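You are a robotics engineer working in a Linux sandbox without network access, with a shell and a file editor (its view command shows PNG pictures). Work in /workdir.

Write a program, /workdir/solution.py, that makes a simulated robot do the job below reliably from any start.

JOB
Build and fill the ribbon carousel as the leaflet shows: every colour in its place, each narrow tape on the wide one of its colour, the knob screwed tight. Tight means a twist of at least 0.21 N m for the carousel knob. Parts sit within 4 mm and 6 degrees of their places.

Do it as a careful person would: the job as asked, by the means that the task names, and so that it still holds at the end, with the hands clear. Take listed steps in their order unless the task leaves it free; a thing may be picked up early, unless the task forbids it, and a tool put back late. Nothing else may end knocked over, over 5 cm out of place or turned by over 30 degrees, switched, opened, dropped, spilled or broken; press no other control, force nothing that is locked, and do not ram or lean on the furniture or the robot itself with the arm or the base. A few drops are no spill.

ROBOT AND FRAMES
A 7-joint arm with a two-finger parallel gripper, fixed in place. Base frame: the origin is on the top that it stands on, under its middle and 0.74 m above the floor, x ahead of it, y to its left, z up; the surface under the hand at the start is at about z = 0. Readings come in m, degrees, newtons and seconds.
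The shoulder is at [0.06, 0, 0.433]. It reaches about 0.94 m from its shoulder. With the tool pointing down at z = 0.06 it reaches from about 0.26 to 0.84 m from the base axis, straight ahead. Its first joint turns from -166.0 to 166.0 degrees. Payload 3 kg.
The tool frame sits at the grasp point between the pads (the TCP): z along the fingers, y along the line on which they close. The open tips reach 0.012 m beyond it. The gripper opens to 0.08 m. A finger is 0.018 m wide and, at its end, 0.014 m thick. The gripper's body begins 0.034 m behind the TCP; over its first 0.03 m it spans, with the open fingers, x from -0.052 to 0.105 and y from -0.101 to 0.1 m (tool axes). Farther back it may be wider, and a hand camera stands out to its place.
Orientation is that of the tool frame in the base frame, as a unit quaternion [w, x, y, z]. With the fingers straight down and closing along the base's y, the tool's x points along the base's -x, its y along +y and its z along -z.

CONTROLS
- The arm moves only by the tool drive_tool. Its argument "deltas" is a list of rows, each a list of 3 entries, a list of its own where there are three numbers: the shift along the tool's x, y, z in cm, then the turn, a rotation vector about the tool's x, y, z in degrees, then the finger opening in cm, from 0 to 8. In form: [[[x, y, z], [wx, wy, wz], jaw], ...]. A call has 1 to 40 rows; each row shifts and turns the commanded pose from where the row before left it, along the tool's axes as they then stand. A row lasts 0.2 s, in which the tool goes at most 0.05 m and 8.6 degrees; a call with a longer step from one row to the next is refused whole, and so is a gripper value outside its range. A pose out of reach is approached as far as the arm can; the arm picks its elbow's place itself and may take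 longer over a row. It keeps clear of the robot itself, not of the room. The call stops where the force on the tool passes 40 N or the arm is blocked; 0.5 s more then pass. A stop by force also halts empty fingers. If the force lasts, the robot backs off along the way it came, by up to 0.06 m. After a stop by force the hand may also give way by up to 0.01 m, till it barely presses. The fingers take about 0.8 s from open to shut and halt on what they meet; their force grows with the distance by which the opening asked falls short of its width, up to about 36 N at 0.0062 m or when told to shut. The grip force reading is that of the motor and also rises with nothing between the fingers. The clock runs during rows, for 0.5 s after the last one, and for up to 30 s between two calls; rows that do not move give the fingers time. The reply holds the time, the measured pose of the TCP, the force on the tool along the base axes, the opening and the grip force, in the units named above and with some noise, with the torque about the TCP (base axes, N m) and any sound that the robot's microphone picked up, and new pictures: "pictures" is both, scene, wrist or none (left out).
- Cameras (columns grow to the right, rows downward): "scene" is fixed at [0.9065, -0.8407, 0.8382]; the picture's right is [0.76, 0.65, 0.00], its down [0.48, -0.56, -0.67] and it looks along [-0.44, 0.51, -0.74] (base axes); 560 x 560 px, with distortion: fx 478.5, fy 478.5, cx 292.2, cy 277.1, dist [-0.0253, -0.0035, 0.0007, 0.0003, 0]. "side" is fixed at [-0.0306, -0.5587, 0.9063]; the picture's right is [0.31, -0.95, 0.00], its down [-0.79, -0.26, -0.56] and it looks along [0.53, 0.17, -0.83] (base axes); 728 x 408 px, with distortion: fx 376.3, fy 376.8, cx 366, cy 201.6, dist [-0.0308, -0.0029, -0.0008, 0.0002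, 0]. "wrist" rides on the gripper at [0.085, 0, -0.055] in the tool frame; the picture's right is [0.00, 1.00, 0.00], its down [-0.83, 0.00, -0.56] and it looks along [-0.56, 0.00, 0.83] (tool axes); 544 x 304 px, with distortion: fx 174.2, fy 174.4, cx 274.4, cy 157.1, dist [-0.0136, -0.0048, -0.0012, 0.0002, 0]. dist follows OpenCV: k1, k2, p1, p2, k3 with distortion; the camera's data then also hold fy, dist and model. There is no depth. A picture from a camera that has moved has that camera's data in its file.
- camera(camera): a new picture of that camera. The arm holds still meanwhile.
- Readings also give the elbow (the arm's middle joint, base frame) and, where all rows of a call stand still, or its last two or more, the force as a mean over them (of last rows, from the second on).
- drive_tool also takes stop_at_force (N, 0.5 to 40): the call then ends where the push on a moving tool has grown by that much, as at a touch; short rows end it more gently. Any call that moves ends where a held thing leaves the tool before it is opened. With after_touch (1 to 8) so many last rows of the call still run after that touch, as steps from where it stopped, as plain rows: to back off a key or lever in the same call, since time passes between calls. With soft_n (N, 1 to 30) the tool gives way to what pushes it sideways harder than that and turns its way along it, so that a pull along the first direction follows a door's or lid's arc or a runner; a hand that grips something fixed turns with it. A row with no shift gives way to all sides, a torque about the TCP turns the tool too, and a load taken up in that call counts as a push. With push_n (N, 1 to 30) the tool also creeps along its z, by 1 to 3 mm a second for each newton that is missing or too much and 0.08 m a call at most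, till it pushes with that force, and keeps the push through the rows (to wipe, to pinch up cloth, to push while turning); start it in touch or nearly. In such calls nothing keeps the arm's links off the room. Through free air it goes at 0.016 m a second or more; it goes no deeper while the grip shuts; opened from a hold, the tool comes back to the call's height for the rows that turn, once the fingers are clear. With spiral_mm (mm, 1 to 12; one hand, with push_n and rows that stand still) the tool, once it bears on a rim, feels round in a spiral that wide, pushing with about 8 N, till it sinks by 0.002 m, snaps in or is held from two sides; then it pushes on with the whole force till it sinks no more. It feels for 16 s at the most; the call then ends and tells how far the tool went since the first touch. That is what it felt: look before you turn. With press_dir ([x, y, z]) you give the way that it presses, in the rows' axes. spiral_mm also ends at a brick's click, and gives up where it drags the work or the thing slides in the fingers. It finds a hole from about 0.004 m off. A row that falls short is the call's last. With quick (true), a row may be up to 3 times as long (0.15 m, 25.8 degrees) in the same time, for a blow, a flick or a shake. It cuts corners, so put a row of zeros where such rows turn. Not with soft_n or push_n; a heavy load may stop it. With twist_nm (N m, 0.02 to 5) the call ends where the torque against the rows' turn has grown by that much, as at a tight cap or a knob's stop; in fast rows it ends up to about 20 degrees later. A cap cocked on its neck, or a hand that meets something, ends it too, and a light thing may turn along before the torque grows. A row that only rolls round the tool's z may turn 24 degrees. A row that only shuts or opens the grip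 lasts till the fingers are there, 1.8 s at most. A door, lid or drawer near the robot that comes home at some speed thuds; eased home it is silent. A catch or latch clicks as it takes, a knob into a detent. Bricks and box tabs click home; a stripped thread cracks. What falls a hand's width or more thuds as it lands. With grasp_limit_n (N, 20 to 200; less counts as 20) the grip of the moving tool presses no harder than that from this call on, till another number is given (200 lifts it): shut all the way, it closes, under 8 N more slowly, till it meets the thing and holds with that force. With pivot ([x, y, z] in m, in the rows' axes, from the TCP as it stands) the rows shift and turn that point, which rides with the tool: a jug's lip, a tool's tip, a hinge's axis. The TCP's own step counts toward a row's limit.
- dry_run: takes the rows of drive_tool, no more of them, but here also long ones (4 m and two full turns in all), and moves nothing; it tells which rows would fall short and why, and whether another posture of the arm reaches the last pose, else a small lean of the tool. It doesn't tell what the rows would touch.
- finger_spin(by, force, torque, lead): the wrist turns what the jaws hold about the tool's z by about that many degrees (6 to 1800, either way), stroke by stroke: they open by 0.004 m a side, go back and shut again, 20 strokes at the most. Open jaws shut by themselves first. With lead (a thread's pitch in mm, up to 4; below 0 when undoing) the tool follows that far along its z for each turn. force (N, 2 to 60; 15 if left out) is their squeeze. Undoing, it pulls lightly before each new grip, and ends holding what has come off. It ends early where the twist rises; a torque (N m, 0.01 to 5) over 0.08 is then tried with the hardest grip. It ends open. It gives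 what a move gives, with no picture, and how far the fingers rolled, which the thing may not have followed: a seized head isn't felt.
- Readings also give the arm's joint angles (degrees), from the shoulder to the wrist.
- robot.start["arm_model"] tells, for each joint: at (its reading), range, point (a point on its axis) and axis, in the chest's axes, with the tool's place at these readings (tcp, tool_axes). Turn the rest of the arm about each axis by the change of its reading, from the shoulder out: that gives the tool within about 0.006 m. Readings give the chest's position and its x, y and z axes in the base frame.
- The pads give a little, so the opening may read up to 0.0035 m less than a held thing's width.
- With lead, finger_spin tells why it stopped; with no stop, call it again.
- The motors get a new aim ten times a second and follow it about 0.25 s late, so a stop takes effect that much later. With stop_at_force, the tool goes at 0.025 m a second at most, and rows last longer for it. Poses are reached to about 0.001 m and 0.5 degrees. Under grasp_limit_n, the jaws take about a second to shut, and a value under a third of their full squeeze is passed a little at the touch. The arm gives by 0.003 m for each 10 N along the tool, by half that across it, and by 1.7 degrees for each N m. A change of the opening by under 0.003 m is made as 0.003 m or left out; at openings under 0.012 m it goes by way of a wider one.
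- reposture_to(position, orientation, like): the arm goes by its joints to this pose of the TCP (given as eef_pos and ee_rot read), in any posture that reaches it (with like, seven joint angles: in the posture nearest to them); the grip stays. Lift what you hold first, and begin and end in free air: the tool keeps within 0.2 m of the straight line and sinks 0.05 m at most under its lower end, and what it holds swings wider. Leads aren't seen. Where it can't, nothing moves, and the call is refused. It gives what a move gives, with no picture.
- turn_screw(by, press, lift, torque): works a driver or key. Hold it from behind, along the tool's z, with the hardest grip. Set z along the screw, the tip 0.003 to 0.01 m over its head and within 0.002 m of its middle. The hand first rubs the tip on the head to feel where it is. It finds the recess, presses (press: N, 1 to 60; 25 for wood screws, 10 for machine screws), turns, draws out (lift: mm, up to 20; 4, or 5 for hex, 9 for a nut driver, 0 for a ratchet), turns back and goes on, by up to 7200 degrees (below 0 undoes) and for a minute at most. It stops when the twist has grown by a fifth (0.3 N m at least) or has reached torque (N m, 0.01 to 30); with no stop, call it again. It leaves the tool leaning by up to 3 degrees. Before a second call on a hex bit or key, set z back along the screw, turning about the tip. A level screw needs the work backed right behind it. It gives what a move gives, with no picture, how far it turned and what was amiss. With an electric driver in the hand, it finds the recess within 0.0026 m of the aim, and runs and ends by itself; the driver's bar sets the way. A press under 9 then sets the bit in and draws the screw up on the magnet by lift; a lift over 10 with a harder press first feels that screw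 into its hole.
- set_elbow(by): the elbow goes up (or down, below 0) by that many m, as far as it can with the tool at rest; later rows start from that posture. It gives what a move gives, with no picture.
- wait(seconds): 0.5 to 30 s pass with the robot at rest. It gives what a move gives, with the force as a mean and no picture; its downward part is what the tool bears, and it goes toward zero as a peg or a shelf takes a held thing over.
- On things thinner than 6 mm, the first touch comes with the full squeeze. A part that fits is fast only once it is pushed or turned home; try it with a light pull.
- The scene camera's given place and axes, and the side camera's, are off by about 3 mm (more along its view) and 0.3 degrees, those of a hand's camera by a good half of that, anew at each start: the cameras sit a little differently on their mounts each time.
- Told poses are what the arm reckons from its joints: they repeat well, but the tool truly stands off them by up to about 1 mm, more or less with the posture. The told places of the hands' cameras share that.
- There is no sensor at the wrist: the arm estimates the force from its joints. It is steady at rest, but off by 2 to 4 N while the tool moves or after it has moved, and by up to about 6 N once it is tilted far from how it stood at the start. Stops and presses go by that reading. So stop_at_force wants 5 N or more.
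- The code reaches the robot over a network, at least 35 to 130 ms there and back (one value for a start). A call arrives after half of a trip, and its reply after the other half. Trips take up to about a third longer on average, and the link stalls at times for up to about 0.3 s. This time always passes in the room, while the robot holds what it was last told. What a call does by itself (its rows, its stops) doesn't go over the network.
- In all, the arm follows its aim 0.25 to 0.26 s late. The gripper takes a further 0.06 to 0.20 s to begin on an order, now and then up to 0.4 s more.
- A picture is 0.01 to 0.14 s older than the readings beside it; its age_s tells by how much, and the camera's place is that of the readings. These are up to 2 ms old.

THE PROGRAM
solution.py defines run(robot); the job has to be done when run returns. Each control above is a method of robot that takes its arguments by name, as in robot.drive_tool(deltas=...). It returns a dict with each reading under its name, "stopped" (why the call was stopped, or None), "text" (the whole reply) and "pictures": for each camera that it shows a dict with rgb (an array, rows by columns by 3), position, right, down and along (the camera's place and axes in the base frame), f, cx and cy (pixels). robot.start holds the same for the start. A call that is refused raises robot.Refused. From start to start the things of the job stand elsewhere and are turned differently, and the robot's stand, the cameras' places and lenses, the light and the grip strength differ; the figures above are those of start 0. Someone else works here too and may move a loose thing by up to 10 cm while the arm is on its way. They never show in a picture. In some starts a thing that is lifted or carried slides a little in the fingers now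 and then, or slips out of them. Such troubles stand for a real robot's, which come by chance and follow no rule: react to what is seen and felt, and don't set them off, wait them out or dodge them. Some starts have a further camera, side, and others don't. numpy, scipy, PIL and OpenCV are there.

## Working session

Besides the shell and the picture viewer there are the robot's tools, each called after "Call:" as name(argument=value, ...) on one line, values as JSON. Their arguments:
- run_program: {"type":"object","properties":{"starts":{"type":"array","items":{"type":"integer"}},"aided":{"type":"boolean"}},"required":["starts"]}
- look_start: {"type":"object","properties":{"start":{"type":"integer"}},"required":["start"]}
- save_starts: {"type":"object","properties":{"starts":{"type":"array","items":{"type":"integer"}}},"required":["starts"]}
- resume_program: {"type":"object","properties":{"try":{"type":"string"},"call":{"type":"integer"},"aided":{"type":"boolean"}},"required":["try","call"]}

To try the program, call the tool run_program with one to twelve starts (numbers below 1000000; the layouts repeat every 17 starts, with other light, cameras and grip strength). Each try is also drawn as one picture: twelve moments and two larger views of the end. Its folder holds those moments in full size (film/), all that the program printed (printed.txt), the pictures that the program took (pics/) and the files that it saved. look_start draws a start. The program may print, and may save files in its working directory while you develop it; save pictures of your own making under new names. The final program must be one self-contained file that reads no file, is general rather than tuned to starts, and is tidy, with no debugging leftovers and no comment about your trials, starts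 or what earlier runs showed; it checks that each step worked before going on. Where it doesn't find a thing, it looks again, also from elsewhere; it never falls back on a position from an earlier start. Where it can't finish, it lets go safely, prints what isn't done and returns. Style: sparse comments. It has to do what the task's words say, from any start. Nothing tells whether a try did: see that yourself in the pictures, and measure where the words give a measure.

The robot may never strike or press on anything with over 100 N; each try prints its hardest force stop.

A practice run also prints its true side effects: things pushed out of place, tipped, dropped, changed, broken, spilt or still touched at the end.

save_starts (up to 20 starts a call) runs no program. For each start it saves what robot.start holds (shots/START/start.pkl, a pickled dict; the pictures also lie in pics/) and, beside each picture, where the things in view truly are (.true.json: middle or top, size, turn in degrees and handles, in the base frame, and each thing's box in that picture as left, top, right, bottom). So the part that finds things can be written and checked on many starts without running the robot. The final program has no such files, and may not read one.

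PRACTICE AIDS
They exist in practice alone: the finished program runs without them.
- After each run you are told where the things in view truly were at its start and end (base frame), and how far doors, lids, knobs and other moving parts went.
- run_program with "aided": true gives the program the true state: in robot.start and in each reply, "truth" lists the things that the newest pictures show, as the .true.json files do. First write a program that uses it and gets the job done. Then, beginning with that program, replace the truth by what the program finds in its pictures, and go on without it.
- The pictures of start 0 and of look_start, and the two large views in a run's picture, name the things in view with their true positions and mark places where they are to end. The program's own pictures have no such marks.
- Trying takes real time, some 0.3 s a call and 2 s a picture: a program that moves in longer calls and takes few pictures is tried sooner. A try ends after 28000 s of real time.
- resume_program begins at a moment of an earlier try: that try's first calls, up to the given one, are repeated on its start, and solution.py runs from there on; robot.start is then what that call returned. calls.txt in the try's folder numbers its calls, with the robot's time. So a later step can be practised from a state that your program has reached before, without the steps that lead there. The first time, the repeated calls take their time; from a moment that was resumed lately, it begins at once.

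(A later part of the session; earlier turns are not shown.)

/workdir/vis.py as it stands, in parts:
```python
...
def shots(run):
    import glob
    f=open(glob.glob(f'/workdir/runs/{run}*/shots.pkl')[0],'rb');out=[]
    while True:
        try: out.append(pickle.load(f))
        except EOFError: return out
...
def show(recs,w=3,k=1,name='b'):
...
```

```bash
cd /workdir; cat src/e_plan.py
```

```text
# ---------------------------------------------------------------- planning

# Boxes of the hand for y >= 0, in mm of the tool frame; the finger's count from its pad.
FINGER = np.array([[(-9.5, 0, -8), (9.5, 15, 12)], [(-10.5, 0, -20), (10.5, 21, -8)],
                   [(-10.5, 0, -34), (10.5, 27, -20)]]) * MM
PALM = np.array([[(-22, -1, -50), (22, 102, -34)], [(-31, -1, -110), (31, 102, -50)],
                 [(-52, -1, -110), (-20, 17, -56)], [(20, -1, -100), (70, 16, -50)],
                 [(68, -1, -80), (108, 16, -40)], [(-50, -1, -260), (50, 50, -110)]]) * MM
CORNERS = lattice((0, 1), (0, 1), (0, 1))
LINK_RADIUS = 0.075
STAND_OFF = 0.075
BERTH = 0.02

Held = namedtuple("Held", "part pose")
Plan = namedtuple("Plan", "cost tool ready joints")


def hand_boxes(opening):
    boxes = np.concatenate([FINGER + Y * opening / 2, PALM])
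    boxes[len(FINGER):, 0, 1] = -boxes[len(FINGER):, 1, 1]
    return boxes


def room(tool, opening, cloud, held=None, enough=0.03):
    """Least distance from the hand, and what it holds, to a cloud of points."""
    points = tool.local(cloud)
    points = points[(np.abs(points[:, :2]) < 0.11 + enough).all(1)]
    least = enough
    if held:
        shape = held.part.shape
        own = held.pose.local(points)
        least = shape.distance(own[np.linalg.norm(own - shape.middle, axis=1) < shape.size + enough]).min(initial=least)
    points[:, 1] = np.abs(points[:, 1])
    points = points[points[:, 2] < 0.012 + enough]
    for low, high in hand_boxes(opening):
        least = np.linalg.norm(np.maximum(np.maximum(low - points, points - high), 0), axis=1).min(initial=least)
    return least


def cheapest(options, assess):
    """The best plan among (least cost, option) pairs; `assess` gives a plan with the further cost, or None."""
    best = None
    for cost, option in sorted(options, key=lambda item: item[0]):
        if best and cost >= best.cost - 0.05:
            break
        plan = assess(option, best.cost - cost if best else np.inf)
        if plan and (not best or cost + plan.cost < best.cost):
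            best = plan._replace(cost=cost + plan.cost)
    return best


class Planner:
    """Chooses grasps, places and ways that keep the hand and the arm off everything on the bench."""

    def __init__(self, bench, arm):
        self.bench, self.arm, self.chain = bench, arm, arm.chain

    def headroom(self, tool, opening):
        boxes = hand_boxes(opening)
        corners = (boxes[:, None, 0] + CORNERS * (boxes[:, None, 1] - boxes[:, None, 0])).reshape(-1, 3)
        corners = tool(np.vstack([corners, corners * (1, -1, 1)]))
        return (corners[:, 2] - MAT_TOP * (self.bench.overhang(corners) < 0.004)).min()

    def arm_room(self, joints):
        """Least distance from the forearm and the wrist to the leaflet."""
        points = self.chain.forward(joints)[1][[3, 4, 6]]
        along = np.linspace(0, 1, 8)[:, None, None]
        spine = (points[:-1] + along * np.diff(points, axis=0)).reshape(-1, 3)
        return LEAFLET.distance(self.bench.leaflet.local(spine)).min() - LINK_RADIUS

    def postures(self, tool, ready):
        """Plan for working at `tool`, coming from `ready`; None if the arm can't do both in one posture."""
        there = self.chain.solve(tool)
        joints = None if there is None else self.chain.solve(ready, there)
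        if joints is None or np.abs(joints - there).max() > 50 or min(map(self.arm_room, (there, joints))) < 0.01:
            return None
        turning = np.abs(joints - self.arm.joints).max() / 500
        return Plan(max(map(self.chain.strain, (there, joints))) + turning, tool, ready, joints)

    def holds(self, part):
        """Ways to take a part by its sides, as (cost, tool pose)."""
        shape, pose = part.shape, part.pose
        lying = abs(pose.axis[2]) < 0.6
        for end in (1, -1) if part.reversible else (1,):
            axis = end * pose.axis
            if axis[2] < -0.6 or (axis[2] < -0.3 and part.reversible):
                continue
            height = min(part.grip, 0.6 * shape.height) if lying and shape is not KNOB else part.grip
            centre = pose(shape.middle) + axis * (height - shape.height / 2)
            level = unit(np.cross(Z, axis)) if axis[2] < 0.995 else unit(np.cross(axis, X))
            for spin in (0, 180) if lying else range(0, 360, 10):
                closing = turn(axis * spin) @ level
                for lean in (-55, -45, 45, 55) if lying else (0, -10, 10, -18, 18, -25, 25, -30, 30, -35, 35, -40, 40):
                    ahead = turn(closing * lean) @ -axis
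                    R = np.c_[np.cross(closing, ahead), closing, ahead]
                    for back in range(0, 19, 3) if lying else (0, 3, 6) if shape is not DECK else (0,):
                        yield abs(lean) / 15 + back / 3, Pose(centre - ahead * back * MM, R)

    def grasp(self, part, like=None):
        """The best way to take a part, with what it will cost to mount it from that hold."""
        cloud = self.bench.cloud(part, near=part.pose.p)
        own = part.pose(part.shape.skin)
        onward = {}

        def assess(tool, budget):
            if self.headroom(tool, part.jaw) < 1.2 * MM or room(tool, part.jaw, own) < 3 * MM:
                return None
            free = min(room(tool.shifted(-tool.axis * back), part.jaw, cloud) for back in (0, 0.02, 0.045))
            cost = 5 * ramp(free, 0.013, 0.002) ** 2
            if free < 1.5 * MM or cost > budget:
                return None
            plan = self.postures(tool, tool.shifted(-tool.axis * STAND_OFF))
            if plan is None or plan.cost + cost > budget:
                return None
            held = in_hand(part, tool)
            key = tuple(np.round(np.r_[held.pose.p / 0.002, held.pose.R[:, ::2].ravel() * 12]))
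            if key not in onward:
                mounting = self.berth(held, self.bench.seat(part), part.entry)
                onward[key] = min(mounting.cost, 6) if mounting else 6 if part.shape is not DOWEL else 20
            return plan._replace(cost=plan.cost + cost + onward[key])

        def change(tool):
            return 1.5 * ramp(np.linalg.norm(rotvec(tool.R @ like.R.T)), 3, 10) if like else 0.0

        return cheapest([(cost + change(tool), tool) for cost, tool in self.holds(part)], assess)

    def berth(self, held, target, entry, like=None):
        """The best way to bring the held part down onto a target pose."""
        part = held.part
        mounting = np.allclose(target.p, self.bench.seat(part).p, atol=0.005)
        if mounting and part.shape is KNOB and angle(held.pose.axis, -Z) > 4:
            return None
        cloud = self.bench.cloud(part, near=target.p)
        drop = Z * part.drop * mounting

        def assess(tool, budget):
            free = room(tool.shifted(drop), part.width + 0.008, cloud) + 0.006 * (part.drop > 0)
            cost = 4 * ramp(free, 0.012, 0.002) ** 2
            if free < 2 * MM or cost > budget or self.headroom(tool, part.width) < 0.5 * MM:
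                return None
            plan = self.postures(tool, tool.shifted(Z * (entry + BERTH)))
            return plan and plan._replace(cost=plan.cost + cost)

        options = []
        for heading in range(0, 360, 90 if part.shape is DECK and mounting else 10):
            tool = Pose(target.p, target.R @ turn(Z * heading)) @ held.pose.inverse()
            outward = unit(tool.R[:2, 0]) @ unit((target.p - self.bench.base.p)[:2]) if part.seat[:2].any() else 1.0
            change = 1.5 * ramp(np.linalg.norm(rotvec(tool.R @ like.R.T)), 6, 12) if like else 0.0
            options.append((0.3 * (1 - outward) + change, tool))
        return cheapest(options, assess)

    def parking(self, held):
        """A plan to stand the held part on a free spot of the mat."""
        shape = held.part.shape
        cloud = self.bench.cloud(held.part)
        cloud = cloud[cloud[:, 2] < 0.15]
        options = []
        for place in self.bench.mat(lattice(span(0.35, 0.025), np.arange(-0.2, 0.09, 0.02), [0.0])):
            free = np.linalg.norm(cloud[:, :2] - place[:2], axis=1).min() - shape.radius
            reach = np.linalg.norm((place - self.chain.shoulder)[:2])
            if free > 0.012 and self.bench.overhang(place) < -shape.radius - 0.005:
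                options.append((3 * ramp(free, 0.05, 0.012) + 20 * max(abs(reach - 0.52) - 0.14, 0)
                                + 2 * np.linalg.norm(place - self.arm.pose.p), Pose(place, self.bench.mat.R)))
        return cheapest(sorted(options, key=lambda item: item[0])[:25],
                        lambda target, _: self.berth(held, target, 0.05))

    def vantage(self, place, heading, held=None):
        """A free pose with the tool pointing down, as near to the one asked as the arm can manage."""
        cloud = self.bench.cloud(held and held.part)
        inward = unit((self.chain.shoulder - place) * (1, 1, 0))

        def assess(tool, _):
            return self.postures(tool, tool) if room(tool, self.arm.jaw, cloud, held) > 0.024 else None

        return cheapest([(abs(spin) / 25 + abs(pull) / 0.05 + up / 0.04,
                          tool_down(place + inward * pull + Z * up, heading + spin))
                         for spin in (0, -20, 20, -45, 45, -90, 90) for pull in (0, 0.04, -0.04, 0.09, -0.09, 0.16, 0.25)
                         for up in (0, 0.04, 0.1)], assess)

    def route(self, goal, held=None):
        """Postures to pass through on the way to the goal posture, or None."""
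        cloud = self.bench.cloud(held and held.part)
        opening = max(self.arm.jaw, self.arm.opening)

        def free(joints):
            tool = self.chain.forward(joints)[0]
            low = min(self.headroom(tool, opening), (tool @ held.pose)(held.part.shape.skin)[:, 2].min() if held else 1)
            return min(room(tool, opening, cloud, held), self.arm_room(joints), low / 3)

        def passable(i, j):
            a, b = (self.chain.forward(nodes[k])[0].p for k in (i, j))
            length = np.linalg.norm(a - b) + 0.11 * np.radians(np.abs(nodes[i] - nodes[j]).max())
            shares = np.linspace(0, 1, 3 + int(length / 0.015))[1:-1]
            for share in sorted(shares, key=lambda s: abs(s - 0.5) % 0.25):
                need = min(0.018, spare[i] - 0.003 + 0.1 * share * length, spare[j] - 0.003 + 0.1 * (1 - share) * length)
                if free(nodes[i] + share * (nodes[j] - nodes[i])) < need:
                    return False
            return True

        nodes = [self.arm.joints, goal]
        spare = list(map(free, nodes))
        if passable(0, 1):
            return [goal]
        for seed in (nodes[0], goal, (nodes[0] + goal) / 2):
            tool = self.chain.forward(seed)[0]
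            out = unit((tool.p - self.chain.shoulder) * (1, 1, 0))
            for up, pull in lattice((0.025, 0.06, 0.11, 0.18, 0.27), (0, -0.08, 0.08, 0.2)):
                joints = self.chain.solve(tool.shifted(Z * up + out * pull), seed)
                if joints is not None and np.abs(joints - seed).max() < 70 and free(joints) > 0.02:
                    nodes.append(joints)
                    spare.append(0.021)
        places = np.array([self.chain.forward(joints)[0].p for joints in nodes])
        costs = (0.7 + np.abs(np.array(nodes)[:, None] - nodes).max(2) / 40 + 6 * places[:, 2]
                 + 3 * np.linalg.norm(places[:, None] - places, axis=2))
        costs[0, 1], checked = np.inf, set()
        while True:
            before = dijkstra(costs, indices=0, return_predecessors=True)[1]
            if before[1] < 0:
                return None
            way = [1]
            while way[0]:
                way.insert(0, before[way[0]])
            for leg in zip(way, way[1:]):
                if leg not in checked and not passable(*leg):
                    costs[leg] = np.inf
                    break
                checked.add(leg)
            else:
                return [nodes[i] for i in way[1:]]


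def in_hand(part, tool):
    """How a part sits once the pads have centred and squared it."""
    pose = tool.inverse() @ part.pose
    middle, axis = pose(part.shape.middle) * (1, 0, 1), unit(pose.axis * (1, 0, 1))
    R = swing(pose.axis, axis) @ pose.R
    if part.shape is not DECK:
        axis = -axis if part.reversible and axis[2] > 0 else axis
        R = np.c_[np.cross(Y, axis), Y, axis]
    return Held(part, Pose(middle - R @ part.shape.middle, R))
```

```bash
cd /workdir; cat src/f_job.py src/z_debug.py; cat build.sh vis.py util.py
```

```text
# ---------------------------------------------------------------- the job

class Job:
    def __init__(self, robot):
        self.robot, self.arm, self.bench = robot, Arm(robot), Bench()
        self.planner = Planner(self.bench, self.arm)
        self.held = None

    def travel(self, plan):
        """Goes to where a plan begins."""
        if plan is None:
            raise Trouble("no pose of the arm serves")
        for _ in range(3):
            route = self.planner.route(plan.joints, self.held)
            if route is None:
                raise Trouble("no free way")
            poses = [self.arm.chain.forward(joints)[0] for joints in route[:-1]] + [plan.ready]
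            debug("route", len(route), np.array([p.p for p in poses]).round(3).tolist(), plan.joints.round())
            for pose, joints in zip(poses, route):
                arrived = self.arm.swing_to(pose, joints)
                self.check_hold()
                if not arrived:
                    self.arm.move(self.arm.aim.shifted(Z * 0.03))
                    break
            else:
                return
        raise Trouble("the arm did not get through")

    def check_hold(self):
        if self.held and self.arm.opening < self.held.part.width - 0.005:
            raise Trouble(f"the {self.held.part.name} left the fingers")

    def view_from(self, place, heading):
        self.travel(self.planner.vantage(place, heading, self.held))
        return self.arm.look()

    def find_kit(self):
        """Finds the base, the mat and the leaflet, swinging the arm out of the way if it hides them."""
        arm, pictures = self.arm, self.robot.start["pictures"]
        azimuth = bearing(arm.pose.p - arm.chain.shoulder)
        for heading in (azimuth, 0, -55, 55, None):
            for view in map(View, pictures.values()):
                if self.bench.find_base(view):
                    self.bench.find_leaflet([view])
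                    return
            if heading is not None:
                arm.move(arm.aim.shifted(Z * (0.45 - arm.aim.p[2])))
                pose = tool_down(turn(Z * heading) @ (0.45, 0, 0.45), heading + 180)
                arm.swing_to(pose, arm.chain.solve(pose))
                pictures = {name: self.robot.camera(camera=name)["pictures"][name] for name in pictures}
        raise Trouble("the carousel's base is not to be seen")

    def calibrate(self):
        """Looks at the base from three sides, which tells its place and how the wrist camera sits."""
        arm, bench = self.arm, self.bench
        azimuth = bearing(bench.base.p - arm.chain.shoulder)
        rough, views = bench.base, []
        for side in (110, -150, -30):
            views.append(self.view_from(bench.base.p + Z * 0.19, azimuth + side))
            found = scan(BASE, None, [bench.base], views[-1:], 0.045, 0.003)
            bench.base = level(fit(BASE, found[0][1], views[-1:], UPRIGHT))
        arm.mount, bench.base = calibrate(BASE, bench.base, views)
        arm.gain = bench.white_balance([view.correct(arm.mount, arm.gain) for view in views])
        views = [view.correct(arm.mount, arm.gain) for view in views]
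        bench.mat, bench.leaflet = (pose.shifted((bench.base.p - rough.p) * (1, 1, 0)) for pose in (bench.mat, bench.leaflet))
        debug("calibrated", arm.mount.p * 1000, rotvec(arm.mount.R), bench.base.p, (bench.base.p - rough.p) * 1000,
              [round(rate(BASE, None, bench.base, [v]), 2) for v in views], arm.gain)
        return views

    def survey(self):
        """Pictures of the whole mat."""
        mat = self.bench.mat
        return [self.view_from(mat((x, -0.13, 0.22)), bearing(-mat.R[:, 1])) for x in (-0.24, 0, 0.24)]

    def search(self, part, views, near):
        """Looks for a part that isn't where it was: first in the views at hand, then all over the bench."""
        bench = self.bench
        if views and not part.racked:
            bench.share_out([part], views, near)
        if part.pose is None:
            views = self.survey()
            bench.take_stock(views)
        if part.pose is None:
            bench.share_out([part], views, lying=True)
        if part.pose is None:
            raise Trouble(f"the {part.name} is not to be seen")

    def pick(self, part):
        """Takes a part and lifts it clear. It is looked at from two heights, lest it has been moved."""
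        arm, bench = self.arm, self.bench
        plan, views = None, []
        for _ in range(10):
            if part.pose is None:
                self.search(part, views, plan and plan.tool.p)
                views = []
            plan = self.planner.grasp(part, plan and plan.tool)
            if plan is None:
                raise Trouble(f"no way to take the {part.name}")
            debug(" grasp", part.name, plan.cost, plan.tool.axis.round(2), bearing(plan.tool.R[:, 0]))
            if abs(arm.jaw - part.jaw) > MM:
                arm.grip(part.jaw)
            if not views or not arm.at(plan.ready, 0.012, 15):
                self.travel(plan)
                views = [arm.look()]
                keep(part, "far", views[-1], self)
                bench.refit(part, views)
                if part.pose:
                    bench.tell_twins(part, views)
                continue
            before = part.pose(part.shape.middle)
            self.go(plan.tool.shifted(-plan.tool.axis * 0.03), stop_at_force=10)
            views = [arm.look()]
            keep(part, "near", views[-1], self)
            bench.refit(part, views, 0.006)
            if part.pose and np.linalg.norm(part.pose(part.shape.middle) - before) < 0.004:
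                return self.close_on(part, plan.tool.shifted(part.pose(part.shape.middle) - before))
            arm.move(plan.ready)
            views = [arm.look()]
            if part.pose:
                bench.refit(part, views)
        raise Trouble(f"the {part.name} does not keep still")

    def go(self, *goals, **options):
        arrived = self.arm.move(*goals, **options)
        self.check_hold()
        if not arrived:
            raise Trouble("the hand was held up")

    def close_on(self, part, tool):
        arm = self.arm
        self.go(tool.shifted(-tool.axis * 0.022), tool, stop_at_force=8)
        self.held = in_hand(part, arm.pose)
        arm.grip(0)
        debug("  closed", arm.opening, part.width, self.held.pose.p * 1000)
        if abs(arm.opening - part.width + 0.001) > 0.004:
            self.held = None
            raise Trouble(f"the fingers did not close on the {part.name}")
        cloud = self.bench.cloud(part)
        pin = cloud[np.linalg.norm((cloud - part.pose.p)[:, :2], axis=1) < part.shape.radius + 0.004, 2]
        rise = 0.012 + max(pin.max(initial=0) - part.pose.p[2], 0)
        part.pose, part.racked = None, False
        self.go(tool.shifted(Z * rise), tool.shifted(Z * rise - tool.axis * max(STAND_OFF - rise, 0.002)))

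    def sight_held(self, view):
        """Measures how the held part sits in the fingers; it may have slid or swung between them."""
        part, tool = self.held.part, view.hand.pose
        shape, before = part.shape, tool @ self.held.pose
        slack = Slack((1, 0.2, 0.4), (0.1, 1, 1 if shape is DECK else 0.01), tool.R)

        def tried(pose):
            pose = fit(shape, pose, [view], slack, reaches=(5, 3, 2, 1.5, 1.5))
            return rate(shape, None, pose, [view]) or 0.0, pose

        found = [tried(before)]
        if found[0][0] < 0.55:
            guesses = []
            for x, z, pitch in lattice((-0.005, 0, 0.005), np.arange(-0.004, 0.021, 0.003), (-20, -10, 0, 10, 20)):
                pose = tool @ Pose((x, 0, z), turn(Y * pitch)) @ self.held.pose
                shifts = lattice(span(0.003, 0.001), [0.0], [0.0]) @ tool.R.T
                scores = view.match(shape, None, pose, shifts, blur=1.0)[0]
                guesses.append((scores.max(), pose.shifted(shifts[scores.argmax()])))
            found += [tried(pose) for _, pose in sorted(guesses, key=lambda item: -item[0])[:4]]
        score, pose = best(found)
        debug("  held", score, (pose(shape.middle) - before(shape.middle)) @ tool.R * 1000, rotvec(pose.R @ before.R.T) @ tool.R)
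        if score > FAINT:
            self.held = Held(part, tool.inverse() @ pose)

    def sight_carousel(self, view):
        """Finds the carousel again, near its last place or farther off; true if it was seen."""
        bench = self.bench
        others = [(self.held.part.shape, view.hand.pose @ self.held.pose)] if self.held else []
        shape = bench.carousel()

        def tried(pose):
            pose = level(fit(shape, pose, [view], Slack((2, 2, 0.01), (0.01, 0.01, 0.5)), others))
            return rate(shape, None, pose, [view], others) or 0.0, pose

        score, pose = tried(bench.base)
        if score < 0.45:
            guesses = [Pose(bench.base.p + shift, turn(Z * spin) @ bench.base.R)
                       for shift in lattice(span(0.11, 0.035), span(0.11, 0.035), [0.0]) for spin in (-24, -12, 0, 12, 24)]
            found = scan(shape, None, guesses, [view], 0.018, 0.002, others)[:4]
            score, pose = best([(score, pose)] + [tried(tried(guess)[1]) for _, guess in found])
        debug("  base", score, (pose.p - bench.base.p) * 1000, rotvec(pose.R @ bench.base.R.T)[2])
        if score > FAINT:
            bench.base = pose
        return score > FAINT

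    def hover(self, part):
        """Brings the held part over its seat; gives the pose of the tool that seats it, or None if none does."""
        arm, bench = self.arm, self.bench
        plan = None
        for _ in range(5):
            first = plan is None
            plan = self.planner.berth(self.held, bench.seat(part), part.entry, plan and plan.tool)
            if plan is None:
                return None
            if not first and arm.at(plan.ready, 0.008, 6):
                return plan.tool
            debug(" berth", plan.cost, bearing(plan.tool.R[:, 0]))
            self.travel(plan)
            view = arm.look()
            keep(part, "over", view, self)
            self.sight_held(view)
            if not self.sight_carousel(view):
                raise Trouble("the carousel is not to be seen")
        raise Trouble(f"the {part.name} does not keep still in the fingers")

    def lower(self, part, tool):
        """Lowers the held part until it bears; true if it has found its pin or hole."""
        arm = self.arm
        rim = tool.p[2] + part.entry - 0.005
        self.go(tool.shifted(Z * (part.entry + 0.006)))
        arm.move(tool.shifted(Z * (part.drop - 0.003)), stop_at_force=7)
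        self.check_hold()
        debug("  gap", (arm.pose.p - tool.p) * 1000)
        if arm.pose.p[2] > rim and part.shape is not KNOB:
            arm.feel_in(8)
            self.check_hold()
            debug("  gap", (arm.pose.p - tool.p) * 1000)
        return arm.pose.p[2] < rim or part.shape is KNOB

    def let_go(self, opening):
        self.held = None
        self.arm.grip(opening)
        self.go(self.arm.aim.shifted(Z * 0.05))

    def mount(self, part):
        """Puts the held part in its place, or on the mat if it can't go there from this hold."""
        for _ in range(3):
            tool = self.hover(part)
            if tool is None:
                break
            if self.lower(part, tool):
                if part.shape is KNOB:
                    self.screw(part)
                self.let_go(part.width + 0.008)
                return self.inspect(part)
            self.go(self.arm.aim.shifted(Z * 0.015))
        self.park()

    def inspect(self, part):
        """Sees whether a part that was let go sits on its seat."""
        bench, view = self.bench, self.arm.look()
        keep(part, "after", view, self)
        self.sight_carousel(view)
        seat, others = bench.seat(part), bench.things(fixed=True)
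        found = []
        for lift in (0, *np.arange(0.006, part.entry + 0.005, 0.006)):
            pose = fit(part.shape, seat.shifted(Z * lift), [view], Slack((0.5, 0.5, 1), (0.5, 0.5, 0.5)), others)
            found.append((rate(part.shape, part.paint, pose, [view], others) or 0.0, pose))
            if found[0][0] > 0.55:
                break
        score, pose = best(found)
        debug("  after", score, (pose.p - seat.p) * 1000, angle(pose.axis, Z), found[0][0])
        part.mounted = score > FAINT and np.linalg.norm(pose.p - seat.p) < 0.0035
        part.pose = pose if score > FAINT and not part.mounted else None

    def park(self):
        """Stands the held part on the mat, so that it can be taken afresh."""
        arm, part = self.arm, self.held.part
        plan = self.planner.parking(self.held)
        self.travel(plan)
        target = plan.tool @ self.held.pose
        self.sight_held(arm.look())
        tool = target @ self.held.pose.inverse()
        self.go(tool.shifted(Z * 0.012))
        arm.move(tool.shifted(-Z * 0.003), stop_at_force=6)
        self.check_hold()
        part.pose = target
        self.let_go(part.jaw)

    def screw(self, part):
        arm = self.arm
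        self.held = None
        for _ in range(6):
            reply = arm.note(self.robot.finger_spin(by=720, force=15, torque=0.3, lead=1.25))
            debug("  spin", arm.pose.p, reply["ft_torque"], reply["stopped"])
            if reply["stopped"]:
                break
        arm.aim, arm.jaw = arm.pose, arm.opening

    def fit_part(self, part):
        for _ in range(3):
            self.pick(part)
            self.mount(part)
            if part.mounted:
                return


def run(robot):
    job = Job(robot)
    job.find_kit()
    views = job.calibrate() + job.survey()
    keep_survey(views, job)
    job.bench.take_stock(views)
    for part in job.bench.parts:
        job.fit_part(part)


LOG = []


def debug(*a):
    def short(x):
        if isinstance(x, np.ndarray):
            return np.round(x, 4 if np.abs(x).max() < 0.95 and x.size == 3 and x[2] > 0.005 and abs(x[0]) > 0.1 else 2).tolist()
        return round(float(x), 3) if isinstance(x, (float, np.floating)) else x
    with open("log.txt", "a") as f:
        print(*map(short, a), file=f)


def _slim(view):
    return dict(rgb=np.uint8(view.rgb), told=(view.told.p, view.told.R), camera=(view.camera.p, view.camera.R), f=view.f,
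                centre=view.centre, dist=view.dist, gain=view.gain,
                hand=view.hand and (view.hand.pose.p, view.hand.pose.R, view.hand.opening))


def _state(job):
    t = lambda p: p and (p.p, p.R)
    b = job.bench
    return dict(base=t(b.base), mat=t(b.mat), leaflet=t(b.leaflet), rack=t(b.rack),
                parts=[(t(p.pose), p.mounted, p.racked) for p in b.parts],
                held=job.held and (b.parts.index(job.held.part), t(job.held.pose)))


def keep(part, what, view, job):
    import pickle
    LOG.append(0)
    with open("shots.pkl", "ab") as f:
        pickle.dump((part.name, what, [_slim(view)], _state(job)), f)


def keep_survey(views, job):
    import pickle
    with open("shots.pkl", "ab") as f:
        pickle.dump(("all", "survey", [_slim(v) for v in views], _state(job)), f)
#!/bin/bash
cd /workdir; cat src/*.py > core.py; [ "$1" = "-n" ] || cp core.py solution.py; python3 -m py_compile core.py
from core import *
import pickle, util
def L(n,run): return pickle.load(open(f'/workdir/runs/{run}/shot_{n}.pkl','rb'))
def V(n,run,op=.08):
    p=L(n,run); return View(p,Hand(Pose(p['tcp'],p['R']),op))
def tile(v,shape,pose,others=(),size=320,label='',gain=1.0,zoom=.65):
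    _,uv,_=v.outline(shape,pose,others)
    c=v.project(pose(shape.middle));h=max(shape.size/v.pixel_size(pose(shape.middle))*2*zoom,10);k=size/2/h
    im=cv2.warpAffine(np.uint8(np.clip(v.rgb*gain,0,255)),np.array([[k,0,size/2-k*c[0]],[0,k,size/2-k*c[1]]]),(size,size),flags=cv2.INTER_CUBIC)
    for u in (uv-c)*k+size/2: cv2.circle(im,(int(round(u[0])),int(round(u[1]))),1,(0,255,0),-1)
    cv2.putText(im,label,(2,12),0,.42,(255,255,0),1)
    return im
def sheet(ims,w=5,name='b'):
    ims=list(ims)+[ims[0]*0]*(-len(ims)%w);util.save(name,np.vstack([np.hstack(ims[i:i+w]) for i in range(0,len(ims),w)]))
def draw(v,things,col=(0,255,0),k=1):
    im=cv2.resize(np.uint8(np.clip(v.rgb*v.gain,0,255)),None,fx=k,fy=k,interpolation=cv2.INTER_CUBIC)
    for sh,po in things:
        for u in v.outline(sh,po,(),4)[1]: cv2.circle(im,(int(round((u[0]+.5)*k-.5)),int(round((u[1]+.5)*k-.5))),0,col,-1)
    return im
def unslim(d):
    R=d['told'][1]
    v=View(dict(rgb=d['rgb'],right=R[:,0],down=R[:,1],along=R[:,2],position=d['told'][0],f=d['f'][0],fy=d['f'][1],cx=d['centre'][0],cy=d['centre'][1],dist=d['dist']),d['hand'] and Hand(Pose(*d['hand'][:2]),d['hand'][2]))
    v.camera=Pose(*d['camera']);v.gain=d['gain'];return v
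def unstate(s):
    b=Bench();P=lambda t:t and Pose(*t)
    b.base,b.mat,b.leaflet,b.rack=(P(s[k]) for k in ('base','mat','leaflet','rack'))
    for p,(po,m,r) in zip(b.parts,s['parts']): p.pose,p.mounted,p.racked=P(po),m,r
    return b,s['held'] and Held(b.parts[s['held'][0]],P(s['held'][1]))
def shots(run):
    import glob
    f=open(glob.glob(f'/workdir/runs/{run}*/shots.pkl')[0],'rb');out=[]
    while True:
        try: out.append(pickle.load(f))
        except EOFError: return out
def shot(rec):
    n,w,vs,s=rec;b,h=unstate(s);return [unslim(v) for v in vs],b,h,next((p for p in b.parts if p.name==n),None)
def show(recs,w=3,k=1,name='b'):
    ims=[]
    for rec in recs:
        vs,b,h,p=shot(rec)
        for v in vs:
            th=b.things(h and h.part)+([(h.part.shape,v.hand.pose@h.pose)] if h else [])
            im=draw(v,th,k=k);cv2.putText(im,rec[0]+' '+rec[1],(3,14),0,.5,(255,255,0),1);ims.append(im)
    sheet(ims,w,name)
import json,glob,pickle,numpy as np,cv2
def load(s): return pickle.load(open(f'/workdir/shots/{s}/start.pkl','rb'))
def truth(s):
    seen={}
    for f in glob.glob(f'/workdir/shots/{s}/pics/*.true.json'):
        for t in json.load(open(f))['things']:
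            seen[(t['name'],tuple(t['centre']))]=t
    return list(seen.values())
def kit(s):
    dw=[t for t in truth(s) if 'dowel' in t['name']]
    c=np.mean([t['centre'][:2] for t in dw],0); a=np.radians(dw[0]['yaw'])
    R=np.array([[np.cos(a),-np.sin(a),0],[np.sin(a),np.cos(a),0],[0,0,1]])
    return np.r_[c,0],R
def axes(p):
    R=np.array([p['right'],p['down'],p['along']],float); u,_,v=np.linalg.svd(R); return u@v
def proj(p,X):
    c=(np.asarray(X,float)-p['position'])@axes(p).T
    x,y=c[...,0]/c[...,2],c[...,1]/c[...,2]; k1,k2,p1,p2,k3=p['dist']; r=x*x+y*y; g=1+k1*r+k2*r*r
    return np.stack([p['f']*(x*g+2*p1*x*y+p2*(r+2*x*x))+p['cx'],p['fy']*(y*g+p1*(r+2*y*y)+2*p2*x*y)+p['cy']],-1)
def ray(p,uv):
    K=np.array([[p['f'],0,p['cx']],[0,p['fy'],p['cy']],[0,0,1]])
    n=cv2.undistortPoints(np.array(uv,float).reshape(-1,1,2),K,np.array(p['dist'],float)).reshape(-1,2)
    d=np.c_[n,np.ones(len(n))]@axes(p); return d/np.linalg.norm(d,axis=1)[:,None]
def tri(obs):
    A=np.zeros((3,3));b=np.zeros(3)
    for p,uv in obs:
        d=ray(p,uv)[0];M=np.eye(3)-np.outer(d,d);A+=M;b+=M@p['position']
    return np.linalg.solve(A,b)
def onz(p,uv,z):
    d=ray(p,uv);return p['position']+d*((z-p['position'][2])/d[:,2])[:,None]
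def warp(p,O,U,V,w,h):
    g=np.stack(np.meshgrid(np.arange(w),np.arange(h)),-1)
    X=O+g[...,:1]*U+g[...,1:]*V
    uv=proj(p,X).astype(np.float32)
    return cv2.remap(p['rgb'],uv[...,0],uv[...,1],cv2.INTER_CUBIC)
def save(n,im): cv2.imwrite(f'/workdir/view/{n}.png',np.ascontiguousarray(im[...,::-1]))
```

```bash
cd /workdir; ls runs/013_start14 runs/013_start7; tail -30 runs/013_start14/log.txt; echo ------; tail -30 runs/013_start7/log.txt; tail -12 runs/013_start14/calls.txt | cut -c1-300; tail -8 runs/013_start7/calls.txt | cut -c1-300
```

```text
runs/013_start14:
calls.txt
film
film.png
log.txt
pics
printed.txt
shots.pkl
solution.py

runs/013_start7:
calls.txt
film
film.png
log.txt
pics
printed.txt
shots.pkl
solution.py
 grasp purple spool 3.062 [0.0, 0.32, -0.95] -100.769
  spot purple spool 0.844 [-0.15, 0.59, -0.48] [0.4613, -0.5453, 0.0067] 18.108
  closed 0.051 0.052 [0.46, -0.0, 20.91]
 berth 0.762 120.376
route 2 [[0.409, -0.261, 0.224], [0.409, -0.261, 0.114]] [-36.0, 24.0, -0.0, 147.0, -0.0, 9.0, 23.0]
  held 0.745 [2.14, 0.1, 7.64] [0.01, 3.35, -0.0]
  base 0.679 [-1.52, -0.91, 0.0] 0.075
  gap [0.3229, -0.0604, 0.3198]
  base 0.668 [0.37, 0.43, 0.0] 0.118
  after 0.833 [-0.2452, -0.2398, 0.2339] 0.249 0.833
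 grasp red spool 2.712 [-0.0, 0.0, -1.0] 120.0
route 2 [[0.217, -0.326, 0.131], [0.048, -0.447, 0.105]] [-91.0, 27.0, -0.0, 144.0, -0.0, 9.0, -31.0]
  spot red spool 0.875 [0.4, -0.01, -0.04] [0.05, -0.45, 0.01] 0.074
 grasp red spool 2.71 [-0.0, 0.0, -1.0] 120.0
  spot red spool 0.862 [0.26, 0.33, -0.11] [0.05, -0.45, 0.01] 0.147
  closed 0.051 0.052 [-0.01, 0.0, 21.35]
 berth 0.632 40.57
route 2 [[0.533, -0.372, 0.139], [0.47, -0.323, 0.114]] [-38.0, 31.0, -0.0, 130.0, -0.0, 18.0, 101.0]
  held 0.784 [-0.3375, 0.0549, 0.013] [-0.01, 0.16, 0.0]
  base 0.671 [0.03, -0.03, 0.0] 0.272
  gap [0.4353, -0.3899, 0.1356]
  base 0.617 [-0.54, -0.03, 0.0] -0.26
  after 0.915 [0.58, -0.11, -0.34] 0.275 0.915
 grasp deck 1.094 [-0.0, -0.0, -1.0] 70.0
route 2 [[0.534, -0.372, 0.161], [0.119, -0.302, 0.122]] [-79.0, 15.0, -0.0, 169.0, 0.0, -4.0, 31.0]
  spot deck 0.668 [0.269, -0.9297, 0.8762] [0.1196, -0.3028, 0.0097] 0.057
 grasp deck 0.966 [-0.0, -0.0, -1.0] 70.0
  spot deck 0.659 [0.1606, -0.1045, 0.1982] [0.1197, -0.3029, 0.0099] 0.136
  closed 0.02 0.022 [-0.03, -0.0, 38.11]
   SHORT [-0.27, -0.43, -2.19] stopped in row 4: the held thing left the tool; the commanded pose is now the measured one [-78.0, 15.0, -2.0, 168.0, -2.0, -4.0, 33.0] 
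------
  base 0.721 [-1.58, -0.0, 0.0] 0.187
  gap [0.82, -0.45, 1.05]
  base 0.649 [0.08, -0.07, 0.0] -0.004
  after 0.913 [-0.1288, 0.2266, 0.0127] 0.149 0.913
 grasp deck 2.308 [-0.32, 0.27, -0.91] 140.009
route 2 [[0.601, 0.167, 0.161], [0.288, -0.113, 0.115]] [-28.0, 14.0, 1.0, 162.0, 11.0, 28.0, 2.0]
  spot deck 0.553 [-0.5469, -0.0454, 0.516] [0.2635, -0.0928, 0.0094] 0.065
 grasp deck 2.027 [-0.32, 0.27, -0.91] 139.987
  spot deck 0.594 [0.2568, -0.2515, 0.231] [0.2637, -0.093, 0.0096] 0.068
  closed 0.022 0.022 [-15.63, -0.0, 34.29]
 berth 0.181 141.47
route 2 [[0.403, -0.038, 0.209], [0.483, 0.096, 0.202]] [-2.0, 14.0, 10.0, 137.0, 21.0, 48.0, 29.0]
  held 0.61 [-0.69, 0.94, -0.24] [-0.03, 0.0, 0.2]
  base 0.266 [-32.11, -51.86, 0.0] -23.996
 berth 1.684 -152.309
route 2 [[0.462, 0.071, 0.223], [0.45, 0.043, 0.202]] [13.0, 11.0, -4.0, 141.0, -9.0, 52.0, -12.0]
  held 0.592 [-0.06, 0.09, -0.02] [-0.0, -0.05, -0.04]
  base 0.39 [33.95, 12.33, 0.0] 11.948
 berth 1.606 -140.402
route 1 [[0.485, 0.056, 0.202]] [17.0, 15.0, -6.0, 135.0, -13.0, 53.0, -19.0]
  held 0.608 [0.0, -0.09, 0.06] [0.01, 0.1, 0.06]
  base 0.313 [-43.84, -38.88, 0.0] 11.827
 berth 1.648 -128.51
route 1 [[0.441, 0.017, 0.202]] [18.0, 8.0, -10.0, 147.0, -22.0, 46.0, -25.0]
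  held 0.639 [-0.01, 0.03, 0.01] [0.0, 0.0, -0.0]
  base 0.296 [27.09, 25.48, 0.0] 11.919
 berth 1.665 -116.592
route 1 [[0.468, 0.043, 0.202]] [22.0, 11.0, -11.0, 143.0, -25.0, 45.0, -31.0]
  held 0.644 [-0.0, 0.01, 0.02] [-0.01, -0.0, 0.0]
  base 0.239 [37.95, 36.3, 0.0] 12.119
150 238.5 s drive_tool
151 239.5 s drive_tool
152 239.8 s camera
153 241.5 s drive_tool
154 242.9 s reposture_to
155 245.2 s reposture_to
156 245.5 s camera
157 248.0 s drive_tool
158 248.0 s camera
159 249.9 s drive_tool
160 251.1 s drive_tool
161 252.3 s drive_tool
159 241.6 s reposture_to
160 241.7 s camera
161 248.6 s reposture_to
162 248.7 s camera
163 256.3 s reposture_to
164 256.4 s camera
165 263.7 s reposture_to
166 263.8 s camera
```

View /workdir/runs/013_start14/film.png

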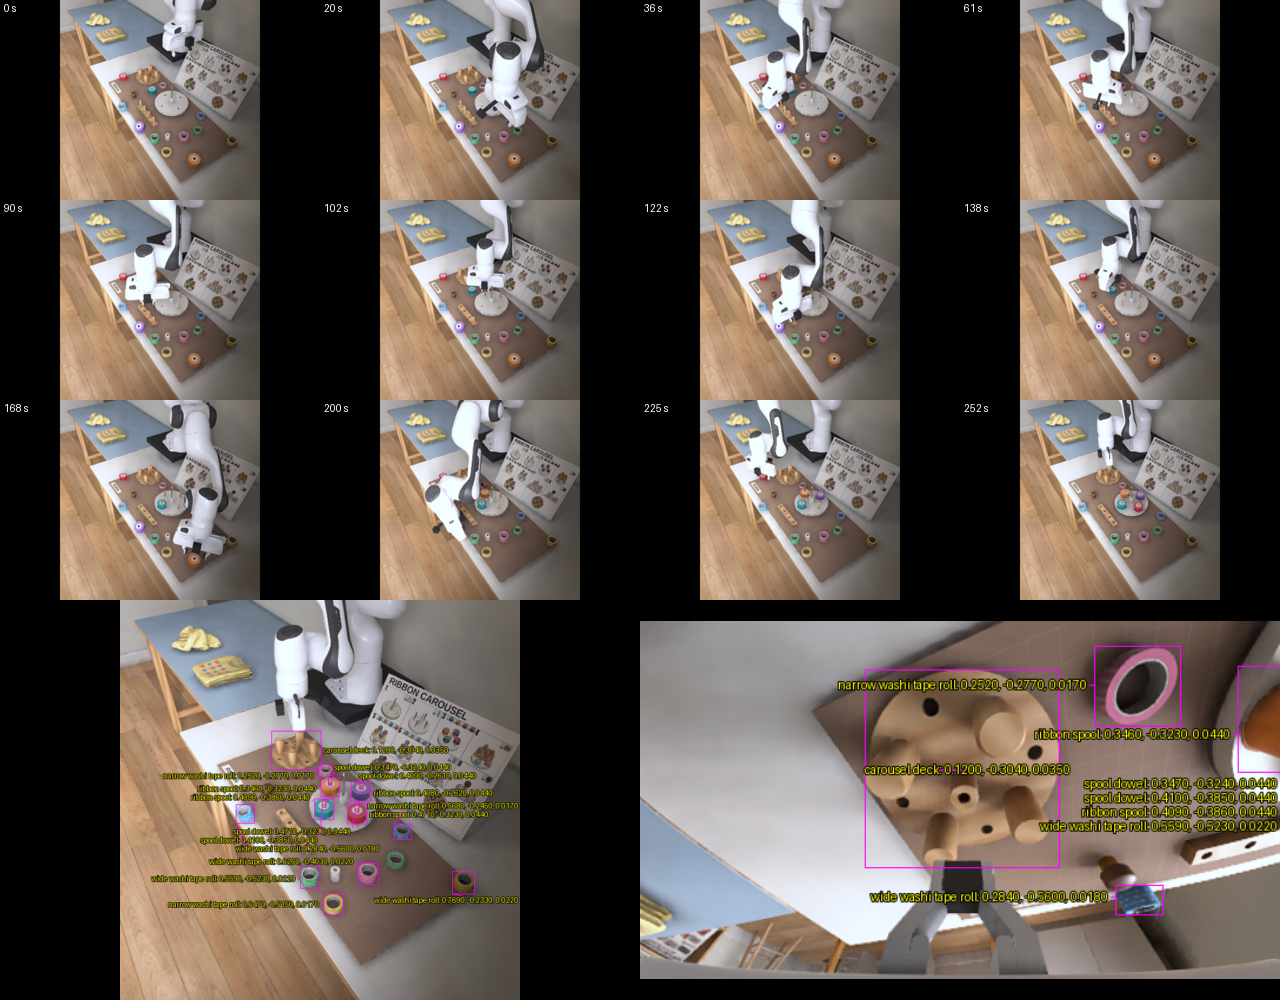

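```bash
cd /workdir; cat runs/013_start14/printed.txt | tail; python3 -c "
from vis import *
r=shots('013_start7'); print(len(r)); show(r[-7:-1],w=2,k=1.5)
"
```

```text
           ~~~~~~~~~~~~~^^^^^^^^^^^^^^^^^^^^^^^^^^^^^^^^^^^^^^^^^^^^^^^^^^^^^^^^^^^^^^^^
  File "solution.py", line 1294, in close_on
    self.go(tool.shifted(Z * rise), tool.shifted(Z * rise - tool.axis * max(STAND_OFF - rise, 0.002)))
    ~~~~~~~^^^^^^^^^^^^^^^^^^^^^^^^^^^^^^^^^^^^^^^^^^^^^^^^^^^^^^^^^^^^^^^^^^^^^^^^^^^^^^^^^^^^^^^^^^^
  File "solution.py", line 1277, in go
    self.check_hold()
    ~~~~~~~~~~~~~~~^^
  File "solution.py", line 1183, in check_hold
    raise Trouble(f"the {self.held.part.name} left the fingers")
<run_path>.Trouble: the deck left the fingers
40
```

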